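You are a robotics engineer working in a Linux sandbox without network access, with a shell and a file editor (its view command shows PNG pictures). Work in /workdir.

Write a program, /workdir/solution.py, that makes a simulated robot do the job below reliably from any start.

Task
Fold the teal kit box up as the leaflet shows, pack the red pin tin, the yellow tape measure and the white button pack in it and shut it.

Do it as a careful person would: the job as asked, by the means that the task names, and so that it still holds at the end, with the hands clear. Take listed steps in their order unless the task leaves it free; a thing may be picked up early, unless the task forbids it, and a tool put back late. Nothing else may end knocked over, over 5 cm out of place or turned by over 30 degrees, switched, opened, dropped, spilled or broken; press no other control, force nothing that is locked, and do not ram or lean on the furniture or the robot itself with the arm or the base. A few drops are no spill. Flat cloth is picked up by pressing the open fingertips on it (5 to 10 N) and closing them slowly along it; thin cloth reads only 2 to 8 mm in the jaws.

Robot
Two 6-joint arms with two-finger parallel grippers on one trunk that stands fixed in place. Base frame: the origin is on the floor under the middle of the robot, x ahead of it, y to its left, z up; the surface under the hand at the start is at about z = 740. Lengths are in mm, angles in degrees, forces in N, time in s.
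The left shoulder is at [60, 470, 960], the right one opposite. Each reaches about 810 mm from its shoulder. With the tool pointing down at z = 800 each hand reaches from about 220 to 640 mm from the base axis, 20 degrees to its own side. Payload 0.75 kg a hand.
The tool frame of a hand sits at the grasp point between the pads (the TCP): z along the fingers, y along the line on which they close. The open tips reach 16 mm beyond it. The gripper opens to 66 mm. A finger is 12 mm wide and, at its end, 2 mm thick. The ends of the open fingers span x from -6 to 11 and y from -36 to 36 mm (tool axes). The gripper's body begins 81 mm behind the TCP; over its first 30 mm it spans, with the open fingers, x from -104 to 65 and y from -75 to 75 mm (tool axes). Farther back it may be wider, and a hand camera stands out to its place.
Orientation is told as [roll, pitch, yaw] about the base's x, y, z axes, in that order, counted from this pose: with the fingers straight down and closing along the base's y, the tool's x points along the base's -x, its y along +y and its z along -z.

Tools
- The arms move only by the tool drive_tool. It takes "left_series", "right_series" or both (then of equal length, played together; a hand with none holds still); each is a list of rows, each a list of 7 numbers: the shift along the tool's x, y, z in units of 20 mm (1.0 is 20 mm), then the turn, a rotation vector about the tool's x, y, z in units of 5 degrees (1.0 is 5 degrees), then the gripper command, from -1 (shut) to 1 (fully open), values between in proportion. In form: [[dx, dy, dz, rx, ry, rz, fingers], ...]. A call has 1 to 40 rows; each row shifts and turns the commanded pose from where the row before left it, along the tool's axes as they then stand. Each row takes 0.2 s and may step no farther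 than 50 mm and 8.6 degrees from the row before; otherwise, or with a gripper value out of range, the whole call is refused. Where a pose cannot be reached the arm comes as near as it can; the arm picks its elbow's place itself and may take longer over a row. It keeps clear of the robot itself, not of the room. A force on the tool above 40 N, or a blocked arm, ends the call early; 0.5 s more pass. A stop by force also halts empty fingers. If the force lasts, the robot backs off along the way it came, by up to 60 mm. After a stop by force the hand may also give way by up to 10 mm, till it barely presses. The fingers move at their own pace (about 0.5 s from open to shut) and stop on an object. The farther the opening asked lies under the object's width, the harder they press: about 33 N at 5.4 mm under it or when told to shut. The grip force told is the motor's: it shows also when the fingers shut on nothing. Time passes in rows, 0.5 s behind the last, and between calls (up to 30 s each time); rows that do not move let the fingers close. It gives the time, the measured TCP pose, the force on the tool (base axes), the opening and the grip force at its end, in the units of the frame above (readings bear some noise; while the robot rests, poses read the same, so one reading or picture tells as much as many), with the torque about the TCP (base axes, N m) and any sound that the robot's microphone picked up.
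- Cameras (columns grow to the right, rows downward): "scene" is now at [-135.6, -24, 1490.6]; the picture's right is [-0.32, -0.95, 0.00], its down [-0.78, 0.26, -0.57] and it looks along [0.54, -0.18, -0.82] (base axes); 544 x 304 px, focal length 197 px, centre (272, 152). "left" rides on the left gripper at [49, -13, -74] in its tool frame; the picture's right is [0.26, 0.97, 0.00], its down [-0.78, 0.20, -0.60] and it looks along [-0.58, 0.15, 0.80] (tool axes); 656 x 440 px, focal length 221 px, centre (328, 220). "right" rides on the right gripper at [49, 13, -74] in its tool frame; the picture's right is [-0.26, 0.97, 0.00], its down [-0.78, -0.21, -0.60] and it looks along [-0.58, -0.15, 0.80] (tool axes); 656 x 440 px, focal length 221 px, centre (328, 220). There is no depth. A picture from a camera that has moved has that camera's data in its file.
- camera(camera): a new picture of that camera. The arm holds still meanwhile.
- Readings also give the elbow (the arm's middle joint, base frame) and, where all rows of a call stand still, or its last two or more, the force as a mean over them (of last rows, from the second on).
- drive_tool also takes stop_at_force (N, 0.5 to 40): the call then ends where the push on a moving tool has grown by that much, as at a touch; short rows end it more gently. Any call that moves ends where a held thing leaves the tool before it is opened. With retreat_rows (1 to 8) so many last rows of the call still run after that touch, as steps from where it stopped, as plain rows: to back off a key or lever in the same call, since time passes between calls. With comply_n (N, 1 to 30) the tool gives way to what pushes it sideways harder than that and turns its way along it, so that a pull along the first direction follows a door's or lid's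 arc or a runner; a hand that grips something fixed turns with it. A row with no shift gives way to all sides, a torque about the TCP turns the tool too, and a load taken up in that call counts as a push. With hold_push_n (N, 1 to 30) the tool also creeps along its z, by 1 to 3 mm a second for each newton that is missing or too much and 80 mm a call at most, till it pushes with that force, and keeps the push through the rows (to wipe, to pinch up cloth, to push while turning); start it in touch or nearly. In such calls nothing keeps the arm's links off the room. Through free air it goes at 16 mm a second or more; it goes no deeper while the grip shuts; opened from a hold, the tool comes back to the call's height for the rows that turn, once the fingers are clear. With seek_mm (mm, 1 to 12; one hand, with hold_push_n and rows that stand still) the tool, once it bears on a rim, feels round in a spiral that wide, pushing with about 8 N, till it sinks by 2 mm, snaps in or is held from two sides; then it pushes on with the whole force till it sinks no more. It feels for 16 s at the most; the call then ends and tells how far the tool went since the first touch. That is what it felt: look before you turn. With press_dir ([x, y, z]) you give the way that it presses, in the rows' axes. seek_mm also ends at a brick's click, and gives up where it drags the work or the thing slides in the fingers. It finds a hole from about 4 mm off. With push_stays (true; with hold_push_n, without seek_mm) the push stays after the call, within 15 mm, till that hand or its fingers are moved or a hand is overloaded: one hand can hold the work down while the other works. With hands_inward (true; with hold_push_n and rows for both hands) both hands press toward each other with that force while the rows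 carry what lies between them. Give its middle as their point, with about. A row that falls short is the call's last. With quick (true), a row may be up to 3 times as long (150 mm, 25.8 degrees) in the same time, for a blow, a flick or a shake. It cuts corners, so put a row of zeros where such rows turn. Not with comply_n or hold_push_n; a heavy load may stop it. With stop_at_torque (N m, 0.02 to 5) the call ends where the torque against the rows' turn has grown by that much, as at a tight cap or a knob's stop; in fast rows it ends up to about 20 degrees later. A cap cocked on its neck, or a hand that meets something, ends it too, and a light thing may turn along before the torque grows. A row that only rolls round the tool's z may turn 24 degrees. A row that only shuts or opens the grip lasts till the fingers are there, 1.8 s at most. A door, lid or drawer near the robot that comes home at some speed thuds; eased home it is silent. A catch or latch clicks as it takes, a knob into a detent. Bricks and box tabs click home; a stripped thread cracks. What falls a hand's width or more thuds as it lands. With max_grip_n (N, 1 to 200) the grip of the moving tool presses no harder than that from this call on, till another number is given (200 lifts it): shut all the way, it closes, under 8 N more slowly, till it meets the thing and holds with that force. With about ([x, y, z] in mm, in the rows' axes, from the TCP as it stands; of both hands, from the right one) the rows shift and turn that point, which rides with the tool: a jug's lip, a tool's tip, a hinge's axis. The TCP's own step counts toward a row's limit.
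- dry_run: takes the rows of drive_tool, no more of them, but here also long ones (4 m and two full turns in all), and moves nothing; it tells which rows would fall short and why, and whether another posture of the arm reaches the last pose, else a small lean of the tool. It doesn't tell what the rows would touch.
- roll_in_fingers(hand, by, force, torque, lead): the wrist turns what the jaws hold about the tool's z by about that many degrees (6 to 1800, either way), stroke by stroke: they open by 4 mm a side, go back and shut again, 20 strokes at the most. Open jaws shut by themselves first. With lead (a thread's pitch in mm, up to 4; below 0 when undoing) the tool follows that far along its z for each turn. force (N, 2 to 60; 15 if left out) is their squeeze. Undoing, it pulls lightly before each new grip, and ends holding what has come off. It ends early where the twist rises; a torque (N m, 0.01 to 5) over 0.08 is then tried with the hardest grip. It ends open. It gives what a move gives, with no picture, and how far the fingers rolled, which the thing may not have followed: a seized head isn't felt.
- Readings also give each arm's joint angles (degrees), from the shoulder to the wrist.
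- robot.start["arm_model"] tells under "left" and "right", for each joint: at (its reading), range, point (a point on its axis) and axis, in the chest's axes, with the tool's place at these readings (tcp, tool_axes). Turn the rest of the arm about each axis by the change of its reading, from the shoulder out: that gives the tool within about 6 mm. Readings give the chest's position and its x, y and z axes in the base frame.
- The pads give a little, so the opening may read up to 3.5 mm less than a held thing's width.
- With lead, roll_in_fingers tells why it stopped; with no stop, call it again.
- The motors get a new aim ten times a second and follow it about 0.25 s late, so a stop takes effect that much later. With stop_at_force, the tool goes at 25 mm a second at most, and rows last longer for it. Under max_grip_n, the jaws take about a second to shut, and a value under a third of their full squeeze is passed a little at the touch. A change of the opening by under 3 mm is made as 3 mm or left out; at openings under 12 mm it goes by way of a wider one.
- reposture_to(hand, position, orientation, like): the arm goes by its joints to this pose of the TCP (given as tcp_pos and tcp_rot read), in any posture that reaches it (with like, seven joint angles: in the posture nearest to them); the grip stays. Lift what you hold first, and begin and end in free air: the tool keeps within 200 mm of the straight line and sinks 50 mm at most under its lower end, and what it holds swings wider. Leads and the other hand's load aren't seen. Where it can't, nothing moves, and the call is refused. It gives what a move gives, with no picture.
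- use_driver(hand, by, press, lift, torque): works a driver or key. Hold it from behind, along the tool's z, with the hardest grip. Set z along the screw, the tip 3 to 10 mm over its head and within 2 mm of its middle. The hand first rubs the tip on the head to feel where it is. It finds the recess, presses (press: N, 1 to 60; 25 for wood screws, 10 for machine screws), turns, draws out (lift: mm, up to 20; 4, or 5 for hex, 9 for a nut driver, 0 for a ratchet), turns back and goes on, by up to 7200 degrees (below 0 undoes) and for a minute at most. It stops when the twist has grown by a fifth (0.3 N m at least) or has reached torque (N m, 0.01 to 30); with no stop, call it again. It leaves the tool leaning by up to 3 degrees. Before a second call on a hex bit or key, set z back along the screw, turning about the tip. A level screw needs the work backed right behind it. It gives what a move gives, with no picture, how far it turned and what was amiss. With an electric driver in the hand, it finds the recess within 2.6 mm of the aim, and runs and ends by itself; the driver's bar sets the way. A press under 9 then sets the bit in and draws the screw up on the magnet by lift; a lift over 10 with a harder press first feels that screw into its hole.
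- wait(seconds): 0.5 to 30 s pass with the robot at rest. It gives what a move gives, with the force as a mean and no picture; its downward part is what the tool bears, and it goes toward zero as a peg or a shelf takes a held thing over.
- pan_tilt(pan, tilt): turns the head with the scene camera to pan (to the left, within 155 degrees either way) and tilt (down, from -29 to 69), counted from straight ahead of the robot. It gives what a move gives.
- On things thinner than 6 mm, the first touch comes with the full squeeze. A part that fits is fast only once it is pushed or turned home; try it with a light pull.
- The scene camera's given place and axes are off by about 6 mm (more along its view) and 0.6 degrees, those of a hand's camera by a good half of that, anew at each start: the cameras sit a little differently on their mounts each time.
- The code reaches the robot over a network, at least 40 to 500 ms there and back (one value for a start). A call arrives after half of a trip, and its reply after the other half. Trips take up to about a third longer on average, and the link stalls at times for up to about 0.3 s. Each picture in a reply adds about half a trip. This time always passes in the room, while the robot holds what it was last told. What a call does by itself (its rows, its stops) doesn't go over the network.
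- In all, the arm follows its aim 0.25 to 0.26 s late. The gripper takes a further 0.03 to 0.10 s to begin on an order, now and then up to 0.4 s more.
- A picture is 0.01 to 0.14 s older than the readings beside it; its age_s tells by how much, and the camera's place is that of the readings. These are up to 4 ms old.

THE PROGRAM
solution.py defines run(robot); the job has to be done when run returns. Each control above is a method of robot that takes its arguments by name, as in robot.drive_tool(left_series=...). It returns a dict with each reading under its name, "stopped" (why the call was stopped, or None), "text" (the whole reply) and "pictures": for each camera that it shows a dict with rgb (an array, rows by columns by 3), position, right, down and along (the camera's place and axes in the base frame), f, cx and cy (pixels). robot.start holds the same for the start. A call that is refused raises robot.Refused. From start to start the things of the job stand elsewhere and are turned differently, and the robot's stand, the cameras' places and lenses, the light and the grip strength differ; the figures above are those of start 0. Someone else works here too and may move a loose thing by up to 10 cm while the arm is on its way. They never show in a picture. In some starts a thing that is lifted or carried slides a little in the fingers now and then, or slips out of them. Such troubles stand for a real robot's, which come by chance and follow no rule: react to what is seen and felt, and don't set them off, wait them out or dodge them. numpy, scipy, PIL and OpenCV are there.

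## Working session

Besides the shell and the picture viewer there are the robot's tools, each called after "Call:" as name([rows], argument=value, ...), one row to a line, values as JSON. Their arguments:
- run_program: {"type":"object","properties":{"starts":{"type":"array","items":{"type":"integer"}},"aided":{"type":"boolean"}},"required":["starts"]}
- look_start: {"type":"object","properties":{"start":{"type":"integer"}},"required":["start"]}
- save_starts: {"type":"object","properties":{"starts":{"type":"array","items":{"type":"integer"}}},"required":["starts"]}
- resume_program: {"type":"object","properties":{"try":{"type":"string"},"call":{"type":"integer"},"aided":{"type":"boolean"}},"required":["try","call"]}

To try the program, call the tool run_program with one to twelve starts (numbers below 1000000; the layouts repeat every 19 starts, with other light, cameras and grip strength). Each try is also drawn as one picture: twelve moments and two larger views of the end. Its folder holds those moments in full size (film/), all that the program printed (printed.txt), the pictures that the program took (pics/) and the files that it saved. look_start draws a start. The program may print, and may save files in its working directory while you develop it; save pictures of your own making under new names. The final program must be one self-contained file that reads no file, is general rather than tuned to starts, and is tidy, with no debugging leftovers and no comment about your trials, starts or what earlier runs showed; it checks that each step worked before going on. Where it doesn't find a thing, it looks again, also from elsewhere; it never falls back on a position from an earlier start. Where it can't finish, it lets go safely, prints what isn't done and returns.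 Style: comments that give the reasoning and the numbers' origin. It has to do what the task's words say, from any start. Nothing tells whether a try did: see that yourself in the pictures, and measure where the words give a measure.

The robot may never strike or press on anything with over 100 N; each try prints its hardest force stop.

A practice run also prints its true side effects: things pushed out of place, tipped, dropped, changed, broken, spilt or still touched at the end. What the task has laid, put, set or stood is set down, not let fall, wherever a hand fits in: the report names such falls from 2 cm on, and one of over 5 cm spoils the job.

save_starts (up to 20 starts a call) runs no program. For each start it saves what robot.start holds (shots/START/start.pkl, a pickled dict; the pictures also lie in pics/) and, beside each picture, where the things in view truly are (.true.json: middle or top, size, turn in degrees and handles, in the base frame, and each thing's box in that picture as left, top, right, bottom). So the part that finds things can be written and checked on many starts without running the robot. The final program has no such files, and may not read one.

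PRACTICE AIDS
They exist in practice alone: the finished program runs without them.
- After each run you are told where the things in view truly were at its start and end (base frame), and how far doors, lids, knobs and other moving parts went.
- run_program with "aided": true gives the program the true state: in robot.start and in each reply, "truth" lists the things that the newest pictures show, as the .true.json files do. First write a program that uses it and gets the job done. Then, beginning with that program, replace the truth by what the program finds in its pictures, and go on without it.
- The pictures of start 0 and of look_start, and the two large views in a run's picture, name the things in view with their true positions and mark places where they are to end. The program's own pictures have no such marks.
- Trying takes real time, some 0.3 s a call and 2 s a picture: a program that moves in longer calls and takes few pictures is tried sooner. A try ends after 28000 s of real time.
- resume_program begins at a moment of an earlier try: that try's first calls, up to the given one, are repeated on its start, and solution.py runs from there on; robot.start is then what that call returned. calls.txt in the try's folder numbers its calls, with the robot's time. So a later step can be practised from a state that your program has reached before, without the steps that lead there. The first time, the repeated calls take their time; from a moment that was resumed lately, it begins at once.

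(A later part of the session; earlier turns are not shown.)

Call:
run_program(starts=[190,192,193,194,196,197,198,202,204,205,206,207], aided=true)

```text
start 190: the program ran to its end; ended at 1843 s after 994 calls; force stops 1, the hardest at 49 N; side effects: none; picture: runs/063_start190/film.png
truly, at the start (base frame, mm): teal kit box middle [278.0, 157.0, 741.0], turned 0.0 degrees; red pin tin middle [386.0, -134.0, 759.0], turned -176.0 degrees; teal kit box inside top [278.0, 159.0, 743.0], turned 0.0 degrees; yellow tape measure middle [388.0, -224.0, 758.0], turned 161.0 degrees; white button pack middle [389.0, -314.0, 759.0], turned 177.0 degrees; notions board middle [388.0, -224.0, 744.0], turned -179.0 degrees; teal kit box right front ear middle [392.0, 54.0, 741.0], turned to -0.0 degrees (shut 90.0, open 0.0); teal kit box front wall middle [278.0, 55.0, 741.0], turned to -0.0 degrees (shut 90.0, open 0.0); teal kit box wall top middle [278.0, 26.0, 741.0], turned to -0.0 degrees (shut 90.0, open 0.0); teal kit box right side middle [392.0, 157.0, 741.0], turned to 0.0 degrees (shut 90.0, open 0.0); teal kit box inner wall middle [278.0, -3.0, 741.0], turned to -0.0 degrees (shut 90.0, open 0.0); box leaflet middle [583.0, 126.0, 873.0], turned -91.0 degrees; teal kit box right back ear middle [392.0, 259.0, 741.0], turned to 0.0 degrees (shut 90.0, open 0.0); teal kit box back wall middle [278.0, 259.0, 741.0], turned to -0.0 degrees (shut 90.0, open 0.0); teal kit box left side middle [163.0, 157.0, 741.0], turned to 0.0 degrees (shut 90.0, open 0.0); teal kit box left back ear middle [163.0, 258.0, 741.0], turned to 0.0 degrees (shut 90.0, open 0.0)
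truly, at the end (base frame, mm): teal kit box middle [372.0, 38.0, 741.0], turned -7.0 degrees; teal kit box inside top [373.0, 39.0, 743.0], turned -7.0 degrees; teal kit box back wall middle [381.0, 115.0, 767.0], turned to 87.7 degrees (shut 90.0, open 0.0); teal kit box wall top middle [364.0, -35.0, 793.0], turned to 89.8 degrees (shut 90.0, open 0.0); teal kit box front wall middle [363.0, -39.0, 767.0], turned to 89.4 degrees (shut 90.0, open 0.0); notions board middle [388.0, -224.0, 744.0], turned -179.0 degrees; teal kit box inner wall middle [364.0, -31.0, 767.0], turned to 89.4 degrees (shut 90.0, open 0.0); teal kit box lid middle [373.0, 45.0, 789.0], turned to 94.8 degrees (shut 90.0, open 0.0); box leaflet middle [591.0, 123.0, 873.0], turned -93.0 degrees; teal kit box right side middle [461.0, 27.0, 767.0], turned to 89.7 degrees (shut 90.0, open 0.0); teal kit box left side middle [284.0, 48.0, 767.0], turned to 89.7 degrees (shut 90.0, open 0.0)
truly, parts that move: teal kit box right front ear turns from 90 (shut) to 0 (open) degrees: -0 at the start, -37.9 to 165.9 on the way, 89.6 at the end; teal kit box front wall turns from 90 (shut) to 0 (open) degrees: -0 at the start, -1.7 to 93.8 on the way, 89.4 at the end; teal kit box wall top turns from 90 (shut) to 0 (open) degrees: -0 at the start, -0 to 112 on the way, 89.8 at the end; teal kit box right side turns from 90 (shut) to 0 (open) degrees: 0 at the start, 0 to 149.3 on the way, 89.7 at the end; teal kit box inner wall turns from 90 (shut) to 0 (open) degrees: -0 at the start, -3.3 to 108.4 on the way, 89.4 at the end; teal kit box right back ear turns from 90 (shut) to 0 (open) degrees: 0 at the start, -37.9 to 172 on the way, 89.5 at the end; teal kit box back wall turns from 90 (shut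) to 0 (open) degrees: -0 at the start, -1.1 to 90.6 on the way, 87.7 at the end; teal kit box left side turns from 90 (shut) to 0 (open) degrees: 0 at the start, 0 to 150.2 on the way, 89.7 at the end
done t 1842 wall 6178

start 192: the program ran to its end; ended at 1502 s after 770 calls; force stops 0; side effects: none; picture: runs/063_start192/film.png
truly, at the start (base frame, mm): teal kit box middle [453.0, 83.0, 741.0], turned 5.0 degrees; red pin tin middle [450.0, -206.0, 759.0], turned -103.0 degrees; teal kit box inside top [453.0, 85.0, 743.0], turned 5.0 degrees; yellow tape measure middle [537.0, -230.0, 758.0], turned -126.0 degrees; white button pack middle [624.0, -255.0, 759.0], turned -110.0 degrees; teal kit box left side middle [339.0, 73.0, 741.0], turned to 0.0 degrees (shut 90.0, open 0.0); teal kit box left front ear middle [348.0, -29.0, 741.0], turned to -0.0 degrees (shut 90.0, open 0.0); teal kit box left back ear middle [330.0, 174.0, 741.0], turned to 0.0 degrees (shut 90.0, open 0.0); teal kit box front wall middle [462.0, -19.0, 741.0], turned to -0.0 degrees (shut 90.0, open 0.0); teal kit box wall top middle [464.0, -47.0, 741.0], turned to -0.0 degrees (shut 90.0, open 0.0); teal kit box back wall middle [444.0, 185.0, 741.0], turned to -0.0 degrees (shut 90.0, open 0.0); teal kit box inner wall middle [467.0, -76.0, 741.0], turned to -0.0 degrees (shut 90.0, open 0.0); teal kit box right side middle [567.0, 93.0, 741.0], turned to 0.0 degrees (shut 90.0, open 0.0); teal kit box left lid wing middle [332.0, 276.0, 741.0], turned to 0.0 degrees (shut 90.0, open 0.0); teal kit box right front ear middle [576.0, -9.0, 741.0], turned to -0.0 degrees (shut 90.0, open 0.0); teal kit box lid middle [435.0, 282.0, 741.0], turned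 to 0.0 degrees (shut 90.0, open 0.0)
truly, at the end (base frame, mm): teal kit box inside top [379.0, 50.0, 743.0], turned -7.0 degrees; teal kit box wall top middle [369.0, -24.0, 792.0], turned to 91.6 degrees (shut 90.0, open 0.0); teal kit box back wall middle [388.0, 126.0, 767.0], turned to 87.7 degrees (shut 90.0, open 0.0); teal kit box front wall middle [369.0, -28.0, 767.0], turned to 89.4 degrees (shut 90.0, open 0.0); teal kit box inner wall middle [370.0, -21.0, 767.0], turned to 87.6 degrees (shut 90.0, open 0.0); teal kit box lid middle [379.0, 56.0, 789.0], turned to 94.9 degrees (shut 90.0, open 0.0); teal kit box right side middle [467.0, 37.0, 767.0], turned to 89.7 degrees (shut 90.0, open 0.0); teal kit box left side middle [290.0, 60.0, 767.0], turned to 90.8 degrees (shut 90.0, open 0.0); notions board middle [545.0, -230.0, 744.0], turned -105.0 degrees; box leaflet middle [737.0, 95.0, 873.0], turned -91.0 degrees
truly, parts that move: teal kit box left side turns from 90 (shut) to 0 (open) degrees: 0 at the start, 0 to 160.6 on the way, 90.8 at the end; teal kit box left front ear turns from 90 (shut) to 0 (open) degrees: -0 at the start, -77 to 172 on the way, 89.6 at the end; teal kit box left back ear turns from 90 (shut) to 0 (open) degrees: 0 at the start, -77 to 171.1 on the way, 90 at the end; teal kit box front wall turns from 90 (shut) to 0 (open) degrees: -0 at the start, -0 to 90.6 on the way, 89.4 at the end; teal kit box wall top turns from 90 (shut) to 0 (open) degrees: -0 at the start, -0 to 113.9 on the way, 91.6 at the end; teal kit box back wall turns from 90 (shut) to 0 (open) degrees: -0 at the start, -0.9 to 90.6 on the way, 87.7 at the end; teal kit box inner wall turns from 90 (shut) to 0 (open) degrees: -0 at the start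, -0 to 108.1 on the way, 87.6 at the end; teal kit box right side turns from 90 (shut) to 0 (open) degrees: 0 at the start, 0 to 150.9 on the way, 89.7 at the end
done t 1500 wall 5091

start 193: the program ran to its end; ended at 1651 s after 983 calls; force stops 2, the hardest at 40 N; side effects: none; picture: runs/063_start193/film.png
truly, at the start (base frame, mm): teal kit box middle [343.0, 57.0, 741.0], turned 18.0 degrees; red pin tin middle [393.0, -222.0, 759.0], turned -77.0 degrees; teal kit box inside top [342.0, 59.0, 743.0], turned 18.0 degrees; yellow tape measure middle [481.0, -206.0, 758.0], turned -100.0 degrees; white button pack middle [570.0, -191.0, 759.0], turned -84.0 degrees; teal kit box back wall middle [311.0, 154.0, 741.0], turned to -0.0 degrees (shut 90.0, open 0.0); notions board middle [481.0, -206.0, 744.0], turned -80.0 degrees; teal kit box right back ear middle [421.0, 189.0, 741.0], turned to 0.0 degrees (shut 90.0, open 0.0); teal kit box right side middle [452.0, 92.0, 741.0], turned to 0.0 degrees (shut 90.0, open 0.0); teal kit box left back ear middle [203.0, 119.0, 741.0], turned to 0.0 degrees (shut 90.0, open 0.0); teal kit box left side middle [233.0, 22.0, 741.0], turned to 0.0 degrees (shut 90.0, open 0.0); teal kit box lid middle [282.0, 247.0, 741.0], turned to 0.0 degrees (shut 90.0, open 0.0); teal kit box front wall middle [374.0, -40.0, 741.0], turned to -0.0 degrees (shut 90.0, open 0.0); teal kit box inner wall middle [391.0, -95.0, 741.0], turned to -0.0 degrees (shut 90.0, open 0.0); teal kit box right lid wing middle [380.0, 281.0, 741.0], turned to 0.0 degrees (shut 90.0, open 0.0); teal kit box wall top middle [382.0, -68.0, 741.0], turned to -0.0 degrees (shut 90.0, open 0.0)
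truly, at the end (base frame, mm): teal kit box inside top [335.0, -37.0, 743.0], turned -21.0 degrees; teal kit box wall top middle [308.0, -107.0, 792.0], turned to 94.0 degrees (shut 90.0, open 0.0); teal kit box front wall middle [307.0, -110.0, 767.0], turned to 89.5 degrees (shut 90.0, open 0.0); teal kit box inner wall middle [310.0, -103.0, 767.0], turned to 85.1 degrees (shut 90.0, open 0.0); teal kit box back wall middle [362.0, 34.0, 767.0], turned to 87.7 degrees (shut 90.0, open 0.0); teal kit box lid flap middle [311.0, -99.0, 765.0], turned to 84.9 degrees (shut 90.0, open 0.0); teal kit box lid middle [337.0, -32.0, 789.0], turned to 94.8 degrees (shut 90.0, open 0.0); box leaflet middle [618.0, 110.0, 873.0], turned -93.0 degrees; teal kit box right lid wing middle [415.0, -63.0, 770.0], turned to 91.7 degrees (shut 90.0, open 0.0); teal kit box right side middle [418.0, -70.0, 767.0], turned to 89.8 degrees (shut 90.0, open 0.0); teal kit box left side middle [251.0, -7.0, 767.0], turned to 90.2 degrees (shut 90.0, open 0.0); teal kit box left lid wing middle [257.0, -4.0, 770.0], turned to 88.3 degrees (shut 90.0, open 0.0); notions board middle [482.0, -211.0, 744.0], turned -78.0 degrees
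truly, parts that move: teal kit box back wall turns from 90 (shut) to 0 (open) degrees: -0 at the start, -1.1 to 90.6 on the way, 87.7 at the end; teal kit box right back ear turns from 90 (shut) to 0 (open) degrees: 0 at the start, -9.9 to 172 on the way, 89.5 at the end; teal kit box right side turns from 90 (shut) to 0 (open) degrees: 0 at the start, 0 to 141.8 on the way, 89.8 at the end; teal kit box left back ear turns from 90 (shut) to 0 (open) degrees: 0 at the start, -76.6 to 172 on the way, 89.5 at the end; teal kit box left side turns from 90 (shut) to 0 (open) degrees: 0 at the start, 0 to 160.6 on the way, 90.2 at the end; teal kit box lid turns from 90 (shut) to 0 (open) degrees: 0 at the start, -1.8 to 95 on the way, 94.8 at the end; teal kit box front wall turns from 90 (shut) to 0 (open) degrees: -0 at the start, -0 to 96.3 on the way, 89.5 at the end; teal kit box inner wall turns from 90 (shut) to 0 (open) degrees: -0 at the start, -0 to 107.8 on the way, 85.1 at the end
done t 1650 wall 5714

start 194: the program ran to its end; ended at 1932 s after 987 calls; force stops 3, the hardest at 50 N; side effects: none; picture: runs/063_start194/film.png
truly, at the start (base frame, mm): teal kit box middle [300.0, 7.0, 741.0], turned 25.0 degrees; red pin tin middle [548.0, -260.0, 759.0], turned 88.0 degrees; teal kit box inside top [300.0, 9.0, 743.0], turned 25.0 degrees; yellow tape measure middle [458.0, -253.0, 758.0], turned 65.0 degrees; white button pack middle [369.0, -245.0, 759.0], turned 81.0 degrees; teal kit box right side middle [404.0, 56.0, 741.0], turned to -0.0 degrees (shut 90.0, open 0.0); box leaflet middle [565.0, 112.0, 873.0], turned -87.0 degrees; teal kit box right back ear middle [360.0, 148.0, 741.0], turned to 0.0 degrees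 (shut 90.0, open 0.0); teal kit box back wall middle [257.0, 99.0, 741.0], turned to -0.0 degrees (shut 90.0, open 0.0); teal kit box right front ear middle [448.0, -36.0, 741.0], turned to -0.0 degrees (shut 90.0, open 0.0); teal kit box front wall middle [344.0, -85.0, 741.0], turned to -0.0 degrees (shut 90.0, open 0.0); teal kit box wall top middle [357.0, -111.0, 741.0], turned to -0.0 degrees (shut 90.0, open 0.0); teal kit box left side middle [197.0, -42.0, 741.0], turned to 0.0 degrees (shut 90.0, open 0.0); teal kit box right lid wing middle [307.0, 234.0, 741.0], turned to 0.0 degrees (shut 90.0, open 0.0); teal kit box lid middle [215.0, 187.0, 741.0], turned to -0.0 degrees (shut 90.0, open 0.0); teal kit box inner wall middle [369.0, -137.0, 741.0], turned to -0.0 degrees (shut 90.0, open 0.0)
truly, at the end (base frame, mm): teal kit box middle [340.0, 156.0, 742.0], turned -16.0 degrees; red pin tin middle [548.0, -260.0, 759.0], turned 88.0 degrees; teal kit box inside top [341.0, 157.0, 743.0], turned -16.0 degrees; yellow tape measure middle [458.0, -253.0, 758.0], turned 65.0 degrees; white button pack middle [369.0, -245.0, 759.0], turned 81.0 degrees; teal kit box lid flap middle [417.0, 428.0, 759.0], turned to 54.5 degrees (shut 90.0, open 0.0); teal kit box lid middle [395.0, 347.0, 741.0], turned to 0.0 degrees (shut 90.0, open 0.0); teal kit box right lid wing middle [475.0, 328.0, 761.0], turned to 94.0 degrees (shut 90.0, open 0.0); teal kit box left lid wing middle [316.0, 373.0, 761.0], turned to 94.2 degrees (shut 90.0, open 0.0); teal kit box back wall middle [368.0, 254.0, 742.0], turned to -0.0 degrees (shut 90.0, open 0.0); teal kit box right back ear middle [418.0, 208.0, 767.0], turned to 93.2 degrees (shut 90.0, open 0.0); teal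 kit box left back ear middle [302.0, 240.0, 767.0], turned to 94.3 degrees (shut 90.0, open 0.0); teal kit box right side middle [426.0, 131.0, 767.0], turned to 89.7 degrees (shut 90.0, open 0.0); teal kit box left side middle [255.0, 180.0, 767.0], turned to 90.4 degrees (shut 90.0, open 0.0); notions board middle [458.0, -253.0, 744.0], turned 85.0 degrees; box leaflet middle [575.0, 106.0, 873.0], turned -89.0 degrees
truly, parts that move: teal kit box right side turns from 90 (shut) to 0 (open) degrees: -0 at the start, -0 to 148.7 on the way, 89.7 at the end; teal kit box right back ear turns from 90 (shut) to 0 (open) degrees: 0 at the start, -28.7 to 172 on the way, 93.2 at the end; teal kit box back wall turns from 90 (shut) to 0 (open) degrees: -0 at the start, -1.4 to 3.1 on the way, -0 at the end; teal kit box right front ear turns from 90 (shut) to 0 (open) degrees: -0 at the start, -28.8 to 160 on the way, 89.6 at the end; teal kit box front wall turns from 90 (shut) to 0 (open) degrees: -0 at the start, -0.8 to 91.4 on the way, 89.5 at the end; teal kit box wall top turns from 90 (shut) to 0 (open) degrees: -0 at the start, -0 to 111.4 on the way, 93.1 at the end; teal kit box left side turns from 90 (shut) to 0 (open) degrees: 0 at the start, 0 to 156.2 on the way, 90.4 at the end; teal kit box right lid wing turns from 90 (shut) to 0 (open) degrees: 0 at the start, 0 to 162.8 on the way, 94 at the end
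failed in folding the tuck flap RuntimeError('time cap') t 1930 wall 6352

start 196: the program ran to its end; ended at 1839 s after 1000 calls; force stops 4, the hardest at 48 N; side effects: kit box lid is still touched; picture: runs/063_start196/film.png
truly, at the start (base frame, mm): teal kit box middle [287.0, 42.0, 741.0], turned -18.0 degrees; red pin tin middle [482.0, -281.0, 759.0], turned 75.0 degrees; teal kit box inside top [288.0, 44.0, 743.0], turned -18.0 degrees; yellow tape measure middle [397.0, -252.0, 758.0], turned 52.0 degrees; white button pack middle [311.0, -224.0, 759.0], turned 68.0 degrees; teal kit box right side middle [396.0, 8.0, 741.0], turned to 0.0 degrees (shut 90.0, open 0.0); notions board middle [397.0, -252.0, 744.0], turned 72.0 degrees; teal kit box right back ear middle [427.0, 105.0, 741.0], turned to 0.0 degrees (shut 90.0, open 0.0); teal kit box back wall middle [318.0, 140.0, 741.0], turned to -0.0 degrees (shut 90.0, open 0.0); teal kit box right front ear middle [365.0, -90.0, 741.0], turned to -0.0 degrees (shut 90.0, open 0.0); teal kit box front wall middle [256.0, -55.0, 741.0], turned to -0.0 degrees (shut 90.0, open 0.0); box leaflet middle [580.0, 110.0, 873.0], turned -94.0 degrees; teal kit box wall top middle [248.0, -83.0, 741.0], turned to -0.0 degrees (shut 90.0, open 0.0); teal kit box left side middle [178.0, 77.0, 741.0], turned to 0.0 degrees (shut 90.0, open 0.0); teal kit box inner wall middle [239.0, -110.0, 741.0], turned to -0.0 degrees (shut 90.0, open 0.0); teal kit box right lid wing middle [447.0, 204.0, 741.0], turned to 0.0 degrees (shut 90.0, open 0.0)
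truly, at the end (base frame, mm): teal kit box wall top middle [368.0, 7.0, 792.0], turned to 94.3 degrees (shut 90.0, open 0.0); teal kit box back wall middle [383.0, 156.0, 767.0], turned to 90.6 degrees (shut 90.0, open 0.0); teal kit box inner wall middle [369.0, 11.0, 767.0], turned to 84.9 degrees (shut 90.0, open 0.0); teal kit box lid flap middle [369.0, 14.0, 765.0], turned to 88.3 degrees (shut 90.0, open 0.0); teal kit box front wall middle [368.0, 3.0, 767.0], turned to 89.5 degrees (shut 90.0, open 0.0); teal kit box lid middle [376.0, 84.0, 789.0], turned to 92.1 degrees (shut 90.0, open 0.0); teal kit box right side middle [464.0, 71.0, 767.0], turned to 89.8 degrees (shut 90.0, open 0.0); teal kit box left side middle [287.0, 89.0, 767.0], turned to 91.0 degrees (shut 90.0, open 0.0); box leaflet middle [592.0, 106.0, 873.0], turned -97.0 degrees; notions board middle [396.0, -251.0, 744.0], turned 72.0 degrees
truly, parts that move: teal kit box right side turns from 90 (shut) to 0 (open) degrees: 0 at the start, 0 to 148.1 on the way, 89.8 at the end; teal kit box right back ear turns from 90 (shut) to 0 (open) degrees: 0 at the start, -29.7 to 172 on the way, 91.7 at the end; teal kit box back wall turns from 90 (shut) to 0 (open) degrees: -0 at the start, -1.1 to 90.7 on the way, 90.6 at the end; teal kit box right front ear turns from 90 (shut) to 0 (open) degrees: -0 at the start, -29.8 to 162.8 on the way, 89.6 at the end; teal kit box front wall turns from 90 (shut) to 0 (open) degrees: -0 at the start, -1.1 to 90.8 on the way, 89.5 at the end; teal kit box wall top turns from 90 (shut) to 0 (open) degrees: -0 at the start, -0 to 113.4 on the way, 94.3 at the end; teal kit box left side turns from 90 (shut) to 0 (open) degrees: 0 at the start,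 -0.2 to 160.8 on the way, 91 at the end; teal kit box inner wall turns from 90 (shut) to 0 (open) degrees: -0 at the start, -0 to 109.5 on the way, 84.9 at the end
failed in shutting the lid RuntimeError('time cap') t 1838 wall 6351

start 197: the program ran to its end; ended at 1454 s after 816 calls; force stops 4, the hardest at 46 N; side effects: kit box front is still touched; kit box right side is still touched; picture: runs/063_start197/film.png
truly, at the start (base frame, mm): teal kit box middle [293.0, 81.0, 741.0], turned -5.0 degrees; red pin tin middle [333.0, -176.0, 759.0], turned -122.0 degrees; teal kit box inside top [293.0, 83.0, 743.0], turned -5.0 degrees; yellow tape measure middle [406.0, -228.0, 758.0], turned -145.0 degrees; white button pack middle [480.0, -280.0, 759.0], turned -129.0 degrees; notions board middle [406.0, -228.0, 744.0], turned -125.0 degrees; teal kit box right side middle [407.0, 72.0, 741.0], turned to 0.0 degrees (shut 90.0, open 0.0); teal kit box right front ear middle [399.0, -31.0, 741.0], turned to -0.0 degrees (shut 90.0, open 0.0); teal kit box front wall middle [284.0, -21.0, 741.0], turned to -0.0 degrees (shut 90.0, open 0.0); teal kit box wall top middle [282.0, -49.0, 741.0], turned to -0.0 degrees (shut 90.0, open 0.0); box leaflet middle [567.0, 159.0, 873.0], turned -87.0 degrees; teal kit box inner wall middle [280.0, -78.0, 741.0], turned to -0.0 degrees (shut 90.0, open 0.0); teal kit box right back ear middle [416.0, 173.0, 741.0], turned to 0.0 degrees (shut 90.0, open 0.0); teal kit box back wall middle [302.0, 183.0, 741.0], turned to -0.0 degrees (shut 90.0, open 0.0); teal kit box left side middle [179.0, 91.0, 741.0], turned to 0.0 degrees (shut 90.0, open 0.0); teal kit box left front ear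 middle [170.0, -11.0, 741.0], turned to -0.0 degrees (shut 90.0, open 0.0)
truly, at the end (base frame, mm): teal kit box middle [295.0, -9.0, 787.0], turned -18.0 degrees; red pin tin middle [333.0, -176.0, 759.0], turned -122.0 degrees; teal kit box inside top [295.0, -7.0, 788.0], turned -18.0 degrees; yellow tape measure middle [406.0, -228.0, 758.0], turned -145.0 degrees; white button pack middle [480.0, -280.0, 759.0], turned -129.0 degrees; teal kit box right side middle [363.0, -32.0, 844.0], turned to 91.5 degrees (shut 90.0, open 0.0); teal kit box right front ear middle [315.0, -94.0, 830.0], turned to 89.6 degrees (shut 90.0, open 0.0); teal kit box inner wall middle [264.0, -73.0, 809.0], turned to 86.5 degrees (shut 90.0, open 0.0); teal kit box wall top middle [253.0, -74.0, 832.0], turned to 92.7 degrees (shut 90.0, open 0.0); teal kit box front wall middle [262.0, -80.0, 809.0], turned to 89.5 degrees (shut 90.0, open 0.0); teal kit box back wall middle [326.0, 88.0, 789.0], turned to -1.0 degrees (shut 90.0, open 0.0); teal kit box left back ear middle [254.0, 79.0, 789.0], turned to 92.8 degrees (shut 90.0, open 0.0); teal kit box left side middle [207.0, 20.0, 777.0], turned to 90.4 degrees (shut 90.0, open 0.0); teal kit box right lid wing middle [448.0, 153.0, 830.0], turned to 5.9 degrees (shut 90.0, open 0.0); teal kit box lid middle [357.0, 180.0, 789.0], turned to -0.1 degrees (shut 90.0, open 0.0); notions board middle [406.0, -228.0, 744.0], turned -125.0 degrees
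truly, parts that move: teal kit box right side turns from 90 (shut) to 0 (open) degrees: 0 at the start, 0 to 153.5 on the way, 91.5 at the end; teal kit box right front ear turns from 90 (shut) to 0 (open) degrees: -0 at the start, -47.2 to 161.8 on the way, 89.6 at the end; teal kit box front wall turns from 90 (shut) to 0 (open) degrees: -0 at the start, -0.1 to 90.7 on the way, 89.5 at the end; teal kit box wall top turns from 90 (shut) to 0 (open) degrees: -0 at the start, -0 to 111.5 on the way, 92.7 at the end; teal kit box inner wall turns from 90 (shut) to 0 (open) degrees: -0 at the start, -0 to 108.8 on the way, 86.5 at the end; teal kit box right back ear turns from 90 (shut) to 0 (open) degrees: 0 at the start, -47.4 to 169.5 on the way, 91 at the end; teal kit box back wall turns from 90 (shut) to 0 (open) degrees: -0 at the start, -1.4 to 3.5 on the way, -1 at the end; teal kit box left side turns from 90 (shut) to 0 (open) degrees: 0 at the start, 0 to 160 on the way, 90.4 at the end
retry locking the front wall Failed('the front wall does not lock'); retry folding the far wing Failed('there is no room on the table for the next step'); retry folding the far wing Failed('there is no room on the table for the next step'); failed in folding the far wing Failed('there is no room on the table for the next step') t 1453 wall 5104

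start 198: the program ran to its end; ended at 1533 s after 763 calls; force stops 0; side effects: none; picture: runs/063_start198/film.png
truly, at the start (base frame, mm): teal kit box middle [341.0, 162.0, 741.0], turned -5.0 degrees; red pin tin middle [404.0, -143.0, 759.0], turned 151.0 degrees; teal kit box inside top [341.0, 163.0, 743.0], turned -5.0 degrees; yellow tape measure middle [357.0, -219.0, 758.0], turned 128.0 degrees; white button pack middle [310.0, -296.0, 759.0], turned 144.0 degrees; notions board middle [357.0, -219.0, 744.0], turned 148.0 degrees; teal kit box front wall middle [331.0, 60.0, 741.0], turned to -0.0 degrees (shut 90.0, open 0.0); teal kit box wall top middle [329.0, 31.0, 741.0], turned to -0.0 degrees (shut 90.0, open 0.0); teal kit box left front ear middle [217.0, 70.0, 741.0], turned to -0.0 degrees (shut 90.0, open 0.0); teal kit box inner wall middle [326.0, 3.0, 741.0], turned to -0.0 degrees (shut 90.0, open 0.0); teal kit box left side middle [226.0, 172.0, 741.0], turned to 0.0 degrees (shut 90.0, open 0.0); teal kit box right front ear middle [445.0, 49.0, 741.0], turned to -0.0 degrees (shut 90.0, open 0.0); teal kit box right side middle [455.0, 151.0, 741.0], turned to 0.0 degrees (shut 90.0, open 0.0); teal kit box back wall middle [350.0, 264.0, 741.0], turned to -0.0 degrees (shut 90.0, open 0.0); teal kit box left back ear middle [236.0, 273.0, 741.0], turned to 0.0 degrees (shut 90.0, open 0.0); teal kit box right back ear middle [464.0, 253.0, 741.0], turned to 0.0 degrees (shut 90.0, open 0.0)
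truly, at the end (base frame, mm): teal kit box inside top [358.0, 6.0, 743.0], turned -11.0 degrees; teal kit box wall top middle [344.0, -68.0, 793.0], turned to 90.4 degrees (shut 90.0, open 0.0); teal kit box back wall middle [372.0, 81.0, 767.0], turned to 87.7 degrees (shut 90.0, open 0.0); notions board middle [356.0, -224.0, 744.0], turned 148.0 degrees; teal kit box front wall middle [343.0, -71.0, 767.0], turned to 89.4 degrees (shut 90.0, open 0.0); teal kit box inner wall middle [345.0, -64.0, 767.0], turned to 88.8 degrees (shut 90.0, open 0.0); teal kit box lid flap middle [346.0, -59.0, 765.0], turned to 84.8 degrees (shut 90.0, open 0.0); teal kit box lid middle [359.0, 12.0, 789.0], turned to 94.9 degrees (shut 90.0, open 0.0); teal kit box right side middle [445.0, -12.0, 767.0], turned to 89.7 degrees (shut 90.0, open 0.0); teal kit box left side middle [271.0, 21.0, 767.0], turned to 91.4 degrees (shut 90.0, open 0.0); box leaflet middle [620.0, 153.0, 873.0], turned -91.0 degrees
truly, parts that move: teal kit box front wall turns from 90 (shut) to 0 (open) degrees: -0 at the start, -0.7 to 94.5 on the way, 89.4 at the end; teal kit box wall top turns from 90 (shut) to 0 (open) degrees: -0 at the start, -0 to 107.1 on the way, 90.4 at the end; teal kit box left front ear turns from 90 (shut) to 0 (open) degrees: -0 at the start, -74.5 to 172 on the way, 89.6 at the end; teal kit box inner wall turns from 90 (shut) to 0 (open) degrees: -0 at the start, -3.8 to 108.6 on the way, 88.8 at the end; teal kit box left side turns from 90 (shut) to 0 (open) degrees: 0 at the start, 0 to 160 on the way, 91.4 at the end; teal kit box right front ear turns from 90 (shut) to 0 (open) degrees: -0 at the start, -17 to 161.7 on the way, 89.6 at the end; teal kit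 box right side turns from 90 (shut) to 0 (open) degrees: 0 at the start, 0 to 144.6 on the way, 89.7 at the end; teal kit box back wall turns from 90 (shut) to 0 (open) degrees: -0 at the start, -1.1 to 90.6 on the way, 87.7 at the end
done t 1532 wall 5313

start 202: the program ran to its end; ended at 1362 s after 726 calls; force stops 1, the hardest at 40 N; side effects: none; picture: runs/063_start202/film.png
truly, at the start (base frame, mm): teal kit box middle [381.0, 90.0, 741.0], turned 17.0 degrees; red pin tin middle [402.0, -267.0, 759.0], turned -68.0 degrees; teal kit box inside top [381.0, 91.0, 743.0], turned 17.0 degrees; yellow tape measure middle [487.0, -237.0, 758.0], turned -91.0 degrees; white button pack middle [572.0, -207.0, 759.0], turned -75.0 degrees; teal kit box left side middle [271.0, 57.0, 741.0], turned to 0.0 degrees (shut 90.0, open 0.0); notions board middle [487.0, -237.0, 744.0], turned -71.0 degrees; teal kit box left front ear middle [301.0, -42.0, 741.0], turned to -0.0 degrees (shut 90.0, open 0.0); teal kit box left back ear middle [242.0, 154.0, 741.0], turned to 0.0 degrees (shut 90.0, open 0.0); teal kit box front wall middle [410.0, -8.0, 741.0], turned to -0.0 degrees (shut 90.0, open 0.0); teal kit box wall top middle [419.0, -36.0, 741.0], turned to -0.0 degrees (shut 90.0, open 0.0); teal kit box back wall middle [352.0, 188.0, 741.0], turned to -0.0 degrees (shut 90.0, open 0.0); teal kit box inner wall middle [427.0, -63.0, 741.0], turned to -0.0 degrees (shut 90.0, open 0.0); teal kit box right side middle [491.0, 123.0, 741.0], turned to -0.0 degrees (shut 90.0, open 0.0); teal kit box left lid wing middle [223.0, 254.0, 741.0], turned to 0.0 degrees (shut 90.0, open 0.0); teal kit box right front ear middle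 [520.0, 24.0, 741.0], turned to -0.0 degrees (shut 90.0, open 0.0)
truly, at the end (base frame, mm): teal kit box inside top [424.0, 28.0, 743.0], turned 3.0 degrees; teal kit box back wall middle [421.0, 103.0, 767.0], turned to 87.8 degrees (shut 90.0, open 0.0); teal kit box wall top middle [427.0, -47.0, 792.0], turned to 92.1 degrees (shut 90.0, open 0.0); teal kit box front wall middle [428.0, -51.0, 767.0], turned to 89.4 degrees (shut 90.0, open 0.0); teal kit box inner wall middle [427.0, -44.0, 767.0], turned to 87.1 degrees (shut 90.0, open 0.0); teal kit box lid flap middle [427.0, -39.0, 766.0], turned to 85.4 degrees (shut 90.0, open 0.0); notions board middle [487.0, -237.0, 744.0], turned -71.0 degrees; teal kit box lid middle [424.0, 33.0, 790.0], turned to 94.4 degrees (shut 90.0, open 0.0); teal kit box right side middle [513.0, 30.0, 767.0], turned to 89.7 degrees (shut 90.0, open 0.0); teal kit box left lid wing middle [340.0, 27.0, 770.0], turned to 90.2 degrees (shut 90.0, open 0.0); teal kit box left side middle [335.0, 22.0, 767.0], turned to 89.7 degrees (shut 90.0, open 0.0); box leaflet middle [677.0, 108.0, 873.0], turned -88.0 degrees
truly, parts that move: teal kit box left side turns from 90 (shut) to 0 (open) degrees: 0 at the start, 0 to 146.4 on the way, 89.7 at the end; teal kit box left front ear turns from 90 (shut) to 0 (open) degrees: -0 at the start, -20.2 to 166.9 on the way, 89.6 at the end; teal kit box left back ear turns from 90 (shut) to 0 (open) degrees: 0 at the start, -20.3 to 172 on the way, 90.9 at the end; teal kit box front wall turns from 90 (shut) to 0 (open) degrees: -0 at the start, -0 to 90.9 on the way, 89.4 at the end; teal kit box wall top turns from 90 (shut) to 0 (open) degrees: -0 at the start, -0 to 108.4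 on the way, 92.1 at the end; teal kit box back wall turns from 90 (shut) to 0 (open) degrees: -0 at the start, -1.6 to 90.6 on the way, 87.8 at the end; teal kit box inner wall turns from 90 (shut) to 0 (open) degrees: -0 at the start, -0 to 107.5 on the way, 87.1 at the end; teal kit box right side turns from 90 (shut) to 0 (open) degrees: -0 at the start, -0 to 146 on the way, 89.7 at the end
done t 1362 wall 4643

start 204: the program ran to its end; ended at 1238 s after 731 calls; force stops 1, the hardest at 40 N; side effects: kit box front is still touched; kit box right side is still touched; picture: runs/063_start204/film.png
truly, at the start (base frame, mm): teal kit box middle [272.0, -2.0, 741.0], turned 3.0 degrees; red pin tin middle [528.0, -285.0, 759.0], turned 110.0 degrees; teal kit box inside top [272.0, -1.0, 743.0], turned 3.0 degrees; yellow tape measure middle [442.0, -311.0, 758.0], turned 87.0 degrees; white button pack middle [356.0, -338.0, 759.0], turned 103.0 degrees; teal kit box front wall middle [277.0, -104.0, 741.0], turned to -0.0 degrees (shut 90.0, open 0.0); teal kit box wall top middle [278.0, -133.0, 741.0], turned to -0.0 degrees (shut 90.0, open 0.0); teal kit box right side middle [386.0, 3.0, 741.0], turned to 0.0 degrees (shut 90.0, open 0.0); teal kit box right front ear middle [391.0, -99.0, 741.0], turned to -0.0 degrees (shut 90.0, open 0.0); teal kit box inner wall middle [279.0, -162.0, 741.0], turned to -0.0 degrees (shut 90.0, open 0.0); teal kit box left side middle [157.0, -8.0, 741.0], turned to 0.0 degrees (shut 90.0, open 0.0); teal kit box back wall middle [267.0, 100.0, 741.0], turned to -0.0 degrees (shut 90.0, open 0.0); teal kit box right back ear middle [381.0, 105.0, 741.0], turned to 0.0 degrees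 (shut 90.0, open 0.0); teal kit box left back ear middle [152.0, 94.0, 741.0], turned to 0.0 degrees (shut 90.0, open 0.0); teal kit box lid middle [262.0, 197.0, 741.0], turned to 0.0 degrees (shut 90.0, open 0.0); box leaflet middle [580.0, 80.0, 873.0], turned -90.0 degrees
truly, at the end (base frame, mm): teal kit box middle [299.0, -56.0, 789.0], turned -25.0 degrees; red pin tin middle [528.0, -285.0, 759.0], turned 110.0 degrees; teal kit box inside top [299.0, -54.0, 790.0], turned -25.0 degrees; yellow tape measure middle [442.0, -311.0, 758.0], turned 87.0 degrees; white button pack middle [356.0, -338.0, 759.0], turned 103.0 degrees; teal kit box right side middle [362.0, -87.0, 849.0], turned to 91.5 degrees (shut 90.0, open 0.0); teal kit box right back ear middle [369.0, -11.0, 838.0], turned to 93.7 degrees (shut 90.0, open 0.0); teal kit box wall top middle [249.0, -115.0, 833.0], turned to 91.9 degrees (shut 90.0, open 0.0); teal kit box inner wall middle [260.0, -115.0, 810.0], turned to 87.3 degrees (shut 90.0, open 0.0); teal kit box back wall middle [342.0, 37.0, 792.0], turned to -1.3 degrees (shut 90.0, open 0.0); teal kit box left back ear middle [270.0, 37.0, 790.0], turned to 92.7 degrees (shut 90.0, open 0.0); teal kit box left side middle [216.0, -17.0, 776.0], turned to 91.1 degrees (shut 90.0, open 0.0); teal kit box right lid wing middle [461.0, 91.0, 846.0], turned to 44.1 degrees (shut 90.0, open 0.0); teal kit box lid middle [383.0, 125.0, 793.0], turned to -0.3 degrees (shut 90.0, open 0.0); teal kit box left lid wing middle [299.0, 169.0, 751.0], turned to 0.9 degrees (shut 90.0, open 0.0); notions board middle [442.0, -311.0, 744.0], turned 107.0 degrees
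truly, parts that move: teal kit box front wall turns from 90 (shut) to 0 (open) degrees: -0 at the start, -1.2 to 90.6 on the way, 89.5 at the end; teal kit box wall top turns from 90 (shut) to 0 (open) degrees: -0 at the start, -0 to 114.6 on the way, 91.9 at the end; teal kit box right side turns from 90 (shut) to 0 (open) degrees: 0 at the start, 0 to 153.4 on the way, 91.5 at the end; teal kit box right front ear turns from 90 (shut) to 0 (open) degrees: -0 at the start, -46.4 to 161.9 on the way, 89.6 at the end; teal kit box inner wall turns from 90 (shut) to 0 (open) degrees: -0 at the start, -0.6 to 108.2 on the way, 87.3 at the end; teal kit box left side turns from 90 (shut) to 0 (open) degrees: 0 at the start, -0.1 to 161 on the way, 91.1 at the end; teal kit box back wall turns from 90 (shut) to 0 (open) degrees: -0 at the start, -1.3 to 2.4 on the way, -1.3 at the end; teal kit box right back ear turns from 90 (shut) to 0 (open) degrees: 0 at the start, -46.6 to 172 on the way, 93.7 at the end
retry folding the far wing Failed('there is no room on the table for the next step'); retry folding the far wing Failed('there is no room on the table for the next step'); failed in folding the far wing Failed('there is no room on the table for the next step') t 1238 wall 4235

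start 205: the program ran to its end; ended at 1702 s after 962 calls; force stops 1, the hardest at 40 N; side effects: none; picture: runs/063_start205/film.png
truly, at the start (base frame, mm): teal kit box middle [285.0, 55.0, 741.0], turned 11.0 degrees; red pin tin middle [458.0, -137.0, 759.0], turned -176.0 degrees; teal kit box inside top [285.0, 56.0, 743.0], turned 11.0 degrees; yellow tape measure middle [460.0, -227.0, 758.0], turned 161.0 degrees; white button pack middle [462.0, -317.0, 759.0], turned 177.0 degrees; teal kit box right side middle [398.0, 77.0, 741.0], turned to 0.0 degrees (shut 90.0, open 0.0); teal kit box right front ear middle [418.0, -24.0, 741.0], turned to -0.0 degrees (shut 90.0, open 0.0); teal kit box front wall middle [305.0, -46.0, 741.0], turned to -0.0 degrees (shut 90.0, open 0.0); teal kit box wall top middle [311.0, -74.0, 741.0], turned to -0.0 degrees (shut 90.0, open 0.0); teal kit box inner wall middle [316.0, -102.0, 741.0], turned to -0.0 degrees (shut 90.0, open 0.0); teal kit box right back ear middle [378.0, 177.0, 741.0], turned to 0.0 degrees (shut 90.0, open 0.0); teal kit box back wall middle [266.0, 155.0, 741.0], turned to -0.0 degrees (shut 90.0, open 0.0); notions board middle [460.0, -227.0, 744.0], turned -179.0 degrees; box leaflet middle [582.0, 168.0, 873.0], turned -90.0 degrees; teal kit box right lid wing middle [348.0, 273.0, 741.0], turned to 0.0 degrees (shut 90.0, open 0.0); teal kit box lid middle [247.0, 250.0, 741.0], turned to 0.0 degrees (shut 90.0, open 0.0)
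truly, at the end (base frame, mm): teal kit box inside top [344.0, 29.0, 743.0], turned -13.0 degrees; teal kit box wall top middle [328.0, -44.0, 793.0], turned to 89.6 degrees (shut 90.0, open 0.0); teal kit box back wall middle [362.0, 103.0, 767.0], turned to 87.7 degrees (shut 90.0, open 0.0); teal kit box front wall middle [327.0, -48.0, 767.0], turned to 89.4 degrees (shut 90.0, open 0.0); teal kit box inner wall middle [328.0, -41.0, 767.0], turned to 89.6 degrees (shut 90.0, open 0.0); teal kit box lid flap middle [329.0, -36.0, 765.0], turned to 84.8 degrees (shut 90.0, open 0.0); teal kit box lid middle [346.0, 34.0, 789.0], turned to 94.9 degrees (shut 90.0, open 0.0); teal kit box right side middle [431.0, 7.0, 767.0], turned to 89.7 degrees (shut 90.0, open 0.0); box leaflet middle [602.0, 163.0, 873.0], turned -92.0 degrees; teal kit box left side middle [258.0, 47.0, 767.0], turned to 90.8 degrees (shut 90.0, open 0.0); notions board middle [460.0, -227.0, 744.0], turned -179.0 degrees
truly, parts that move: teal kit box right side turns from 90 (shut) to 0 (open) degrees: 0 at the start, 0 to 148.1 on the way, 89.7 at the end; teal kit box right front ear turns from 90 (shut) to 0 (open) degrees: -0 at the start, -31.9 to 161.9 on the way, 89.6 at the end; teal kit box front wall turns from 90 (shut) to 0 (open) degrees: -0 at the start, -0 to 92 on the way, 89.4 at the end; teal kit box wall top turns from 90 (shut) to 0 (open) degrees: -0 at the start, -0 to 107.9 on the way, 89.6 at the end; teal kit box inner wall turns from 90 (shut) to 0 (open) degrees: -0 at the start, -3.6 to 107.9 on the way, 89.6 at the end; teal kit box right back ear turns from 90 (shut) to 0 (open) degrees: 0 at the start, -31.9 to 172 on the way, 89.5 at the end; teal kit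 box back wall turns from 90 (shut) to 0 (open) degrees: -0 at the start, -1.2 to 90.6 on the way, 87.7 at the end; teal kit box right lid wing turns from 90 (shut) to 0 (open) degrees: 0 at the start, 0 to 162.7 on the way, 92.1 at the end
done t 1701 wall 5814

start 206: the program ran to its end; ended at 1472 s after 794 calls; force stops 2, the hardest at 46 N; side effects: none; picture: runs/063_start206/film.png
truly, at the start (base frame, mm): teal kit box middle [385.0, 117.0, 741.0], turned -4.0 degrees; red pin tin middle [295.0, -157.0, 759.0], turned -118.0 degrees; teal kit box inside top [385.0, 119.0, 743.0], turned -4.0 degrees; yellow tape measure middle [372.0, -203.0, 758.0], turned -141.0 degrees; white button pack middle [449.0, -249.0, 759.0], turned -125.0 degrees; teal kit box left side middle [270.0, 126.0, 741.0], turned to 0.0 degrees (shut 90.0, open 0.0); notions board middle [372.0, -203.0, 744.0], turned -121.0 degrees; teal kit box back wall middle [393.0, 219.0, 741.0], turned to -0.0 degrees (shut 90.0, open 0.0); teal kit box left back ear middle [278.0, 227.0, 741.0], turned to 0.0 degrees (shut 90.0, open 0.0); teal kit box front wall middle [377.0, 15.0, 741.0], turned to -0.0 degrees (shut 90.0, open 0.0); teal kit box left front ear middle [263.0, 24.0, 741.0], turned to -0.0 degrees (shut 90.0, open 0.0); teal kit box wall top middle [375.0, -14.0, 741.0], turned to -0.0 degrees (shut 90.0, open 0.0); teal kit box right side middle [499.0, 108.0, 741.0], turned to 0.0 degrees (shut 90.0, open 0.0); teal kit box inner wall middle [373.0, -42.0, 741.0], turned to -0.0 degrees (shut 90.0, open 0.0); teal kit box right back ear middle [507.0, 210.0, 741.0], turned to 0.0 degrees (shut 90.0, open 0.0); teal kit box lid middle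 [400.0, 316.0, 741.0], turned to 0.0 degrees (shut 90.0, open 0.0)
truly, at the end (base frame, mm): teal kit box inside top [316.0, -27.0, 743.0], turned -16.0 degrees; teal kit box wall top middle [295.0, -99.0, 792.0], turned to 92.8 degrees (shut 90.0, open 0.0); teal kit box back wall middle [337.0, 46.0, 767.0], turned to 87.7 degrees (shut 90.0, open 0.0); teal kit box front wall middle [294.0, -102.0, 767.0], turned to 89.5 degrees (shut 90.0, open 0.0); teal kit box inner wall middle [296.0, -96.0, 767.0], turned to 86.4 degrees (shut 90.0, open 0.0); notions board middle [368.0, -209.0, 744.0], turned -118.0 degrees; teal kit box lid middle [317.0, -22.0, 789.0], turned to 94.9 degrees (shut 90.0, open 0.0); teal kit box left lid wing middle [236.0, 0.0, 770.0], turned to 90.1 degrees (shut 90.0, open 0.0); teal kit box right side middle [401.0, -54.0, 767.0], turned to 89.7 degrees (shut 90.0, open 0.0); teal kit box left side middle [230.0, -4.0, 767.0], turned to 89.7 degrees (shut 90.0, open 0.0); box leaflet middle [634.0, 148.0, 873.0], turned -91.0 degrees
truly, parts that move: teal kit box left side turns from 90 (shut) to 0 (open) degrees: 0 at the start, 0 to 150.4 on the way, 89.7 at the end; teal kit box back wall turns from 90 (shut) to 0 (open) degrees: -0 at the start, -1.2 to 90.6 on the way, 87.7 at the end; teal kit box left back ear turns from 90 (shut) to 0 (open) degrees: 0 at the start, -34.2 to 172 on the way, 89.5 at the end; teal kit box front wall turns from 90 (shut) to 0 (open) degrees: -0 at the start, -0.3 to 91.7 on the way, 89.5 at the end; teal kit box left front ear turns from 90 (shut) to 0 (open) degrees: -0 at the start, -34 to 168.6 on the way, 89.6 at the end; teal kit box wall top turns from 90 (shut) to 0 (open) degrees: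 -0 at the start, -0 to 110.5 on the way, 92.8 at the end; teal kit box right side turns from 90 (shut) to 0 (open) degrees: 0 at the start, 0 to 145 on the way, 89.7 at the end; teal kit box inner wall turns from 90 (shut) to 0 (open) degrees: -0 at the start, -1.1 to 107.2 on the way, 86.4 at the end
done t 1471 wall 5198

start 207: the program ran to its end; ended at 1735 s after 938 calls; force stops 5, the hardest at 47 N; side effects: none; picture: runs/063_start207/film.png
truly, at the start (base frame, mm): teal kit box middle [289.0, 34.0, 741.0], turned 8.0 degrees; red pin tin middle [321.0, -264.0, 759.0], turned -94.0 degrees; teal kit box inside top [289.0, 36.0, 743.0], turned 8.0 degrees; yellow tape measure middle [410.0, -275.0, 758.0], turned -117.0 degrees; white button pack middle [499.0, -286.0, 759.0], turned -101.0 degrees; teal kit box right side middle [403.0, 49.0, 741.0], turned to 0.0 degrees (shut 90.0, open 0.0); teal kit box right front ear middle [416.0, -52.0, 741.0], turned to -0.0 degrees (shut 90.0, open 0.0); teal kit box front wall middle [302.0, -67.0, 741.0], turned to -0.0 degrees (shut 90.0, open 0.0); teal kit box wall top middle [306.0, -96.0, 741.0], turned to -0.0 degrees (shut 90.0, open 0.0); teal kit box inner wall middle [310.0, -124.0, 741.0], turned to -0.0 degrees (shut 90.0, open 0.0); teal kit box right back ear middle [389.0, 150.0, 741.0], turned to 0.0 degrees (shut 90.0, open 0.0); teal kit box back wall middle [275.0, 136.0, 741.0], turned to -0.0 degrees (shut 90.0, open 0.0); box leaflet middle [583.0, 113.0, 873.0], turned -88.0 degrees; notions board middle [410.0, -275.0, 744.0], turned -97.0 degrees; teal kit box right lid wing middle [365.0, 249.0, 741.0], turned to 0.0 degrees (shut 90.0, open 0.0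); teal kit box lid middle [263.0, 232.0, 741.0], turned to 0.0 degrees (shut 90.0, open 0.0)
truly, at the end (base frame, mm): teal kit box inside top [369.0, 36.0, 743.0], turned 0.0 degrees; teal kit box back wall middle [368.0, 112.0, 767.0], turned to 87.8 degrees (shut 90.0, open 0.0); teal kit box wall top middle [369.0, -39.0, 792.0], turned to 90.9 degrees (shut 90.0, open 0.0); teal kit box front wall middle [369.0, -43.0, 767.0], turned to 89.4 degrees (shut 90.0, open 0.0); teal kit box inner wall middle [369.0, -36.0, 767.0], turned to 88.3 degrees (shut 90.0, open 0.0); teal kit box lid flap middle [369.0, -31.0, 767.0], turned to 85.9 degrees (shut 90.0, open 0.0); teal kit box lid middle [369.0, 41.0, 790.0], turned to 93.9 degrees (shut 90.0, open 0.0); notions board middle [409.0, -275.0, 744.0], turned -97.0 degrees; teal kit box right side middle [458.0, 34.0, 767.0], turned to 89.7 degrees (shut 90.0, open 0.0); teal kit box left side middle [279.0, 34.0, 767.0], turned to 89.7 degrees (shut 90.0, open 0.0); box leaflet middle [596.0, 107.0, 873.0], turned -92.0 degrees
truly, parts that move: teal kit box right side turns from 90 (shut) to 0 (open) degrees: 0 at the start, 0 to 147.9 on the way, 89.7 at the end; teal kit box right front ear turns from 90 (shut) to 0 (open) degrees: -0 at the start, -26.1 to 161.2 on the way, 89.6 at the end; teal kit box front wall turns from 90 (shut) to 0 (open) degrees: -0 at the start, -0 to 91.8 on the way, 89.4 at the end; teal kit box wall top turns from 90 (shut) to 0 (open) degrees: -0 at the start, -0 to 115.7 on the way, 90.9 at the end; teal kit box inner wall turns from 90 (shut) to 0 (open) degrees: -0 at the start, -1.1 to 107.6 on the way, 88.3 at the end; teal kit box right back ear turns from 90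 (shut) to 0 (open) degrees: 0 at the start, -26.3 to 172 on the way, 91.1 at the end; teal kit box back wall turns from 90 (shut) to 0 (open) degrees: -0 at the start, -1 to 90.6 on the way, 87.8 at the end; teal kit box right lid wing turns from 90 (shut) to 0 (open) degrees: 0 at the start, 0 to 165.5 on the way, 88.6 at the end
done t 1734 wall 6046
```

```bash
cd /workdir/dev; for s in 190 192 193 194 196 197 198 202 204 205 206 207; do echo -n "$s: "; grep -E "^CHECKPOINT" ../runs/063_start$s/log.txt | awk '{printf "%s=%d ", $2, $6}'; echo " HELP $(grep -c HELP ../runs/063_start$s/log.txt) BAD $(grep -c BAD ../runs/063_start$s/log.txt) roll $(grep -c '>roll_front' ../runs/063_start$s/log.txt) bring $(grep -c '>bring' ../runs/063_start$s/log.txt) back $(grep -c '>raise_back' ../runs/063_start$s/log.txt) shut $(grep -c '>push_shut' ../runs/063_start$s/log.txt) off $(grep -c '>back_off' ../runs/063_start$s/log.txt)"; done
```

```text
190: survey=68 1=258 2=397 3=473 4=561 5=601 6=677 7=885 8=1371 9=1501 10=1584 11=1652 12=1687 13=1719 14=1751 15=1842  HELP 0 BAD 2 roll 2 bring 3 back 1 shut 1 off 0
192: survey=55 1=241 2=394 3=476 4=528 5=572 6=623 7=825 8=989 9=1110 10=1197 11=1269 12=1315 13=1359 14=1410 15=1500  HELP 0 BAD 8 roll 1 bring 3 back 1 shut 1 off 0
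193: survey=48 1=370 2=522 3=588 4=626 5=666 6=702 7=937 8=1093 9=1273 10=1354 11=1443 12=1501 13=1538 14=1570 15=1650  HELP 0 BAD 0 roll 2 bring 4 back 1 shut 1 off 2
194: survey=51 1=228 2=376 3=468 4=512 5=592 6=633 7=1193 8=1724 9=1870  HELP 1 BAD 7 roll 5 bring 0 back 0 shut 0 off 4
196: survey=49 1=228 2=437 3=511 4=553 5=641 6=719 7=998 8=1242 9=1395 10=1543 11=1607 12=1650 13=1689 14=1759  HELP 0 BAD 9 roll 3 bring 3 back 1 shut 1 off 1
197: survey=51 1=244 2=408 3=490 4=570 5=655 6=722 7=1286  HELP 1 BAD 5 roll 6 bring 0 back 0 shut 0 off 6
198: survey=71 1=238 2=401 3=467 4=516 5=556 6=599 7=856 8=1024 9=1162 10=1248 11=1319 12=1365 13=1404 14=1440 15=1531  HELP 0 BAD 1 roll 2 bring 3 back 1 shut 1 off 0
202: survey=52 1=190 2=318 3=392 4=433 5=474 6=515 7=675 8=837 9=1011 10=1091 11=1159 12=1199 13=1234 14=1275 15=1361  HELP 0 BAD 1 roll 1 bring 3 back 1 shut 1 off 0
204: survey=47 1=343 2=469 3=539 4=580 5=620 6=700 7=850  HELP 0 BAD 1 roll 1 bring 0 back 0 shut 0 off 1
205: survey=48 1=216 2=424 3=504 4=588 5=674 6=714 7=918 8=1163 9=1326 10=1408 11=1512 12=1547 13=1581 14=1615 15=1701  HELP 0 BAD 0 roll 2 bring 3 back 1 shut 1 off 0
206: survey=54 1=193 2=320 3=398 4=441 5=483 6=528 7=777 8=992 9=1128 10=1209 11=1277 12=1317 13=1354 14=1386 15=1471  HELP 0 BAD 1 roll 2 bring 3 back 1 shut 1 off 1
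207: survey=50 1=288 2=461 3=535 4=580 5=620 6=659 7=969 8=1230 9=1354 10=1435 11=1504 12=1542 13=1578 14=1616 15=1734  HELP 0 BAD 1 roll 4 bring 3 back 1 shut 1 off 3
```

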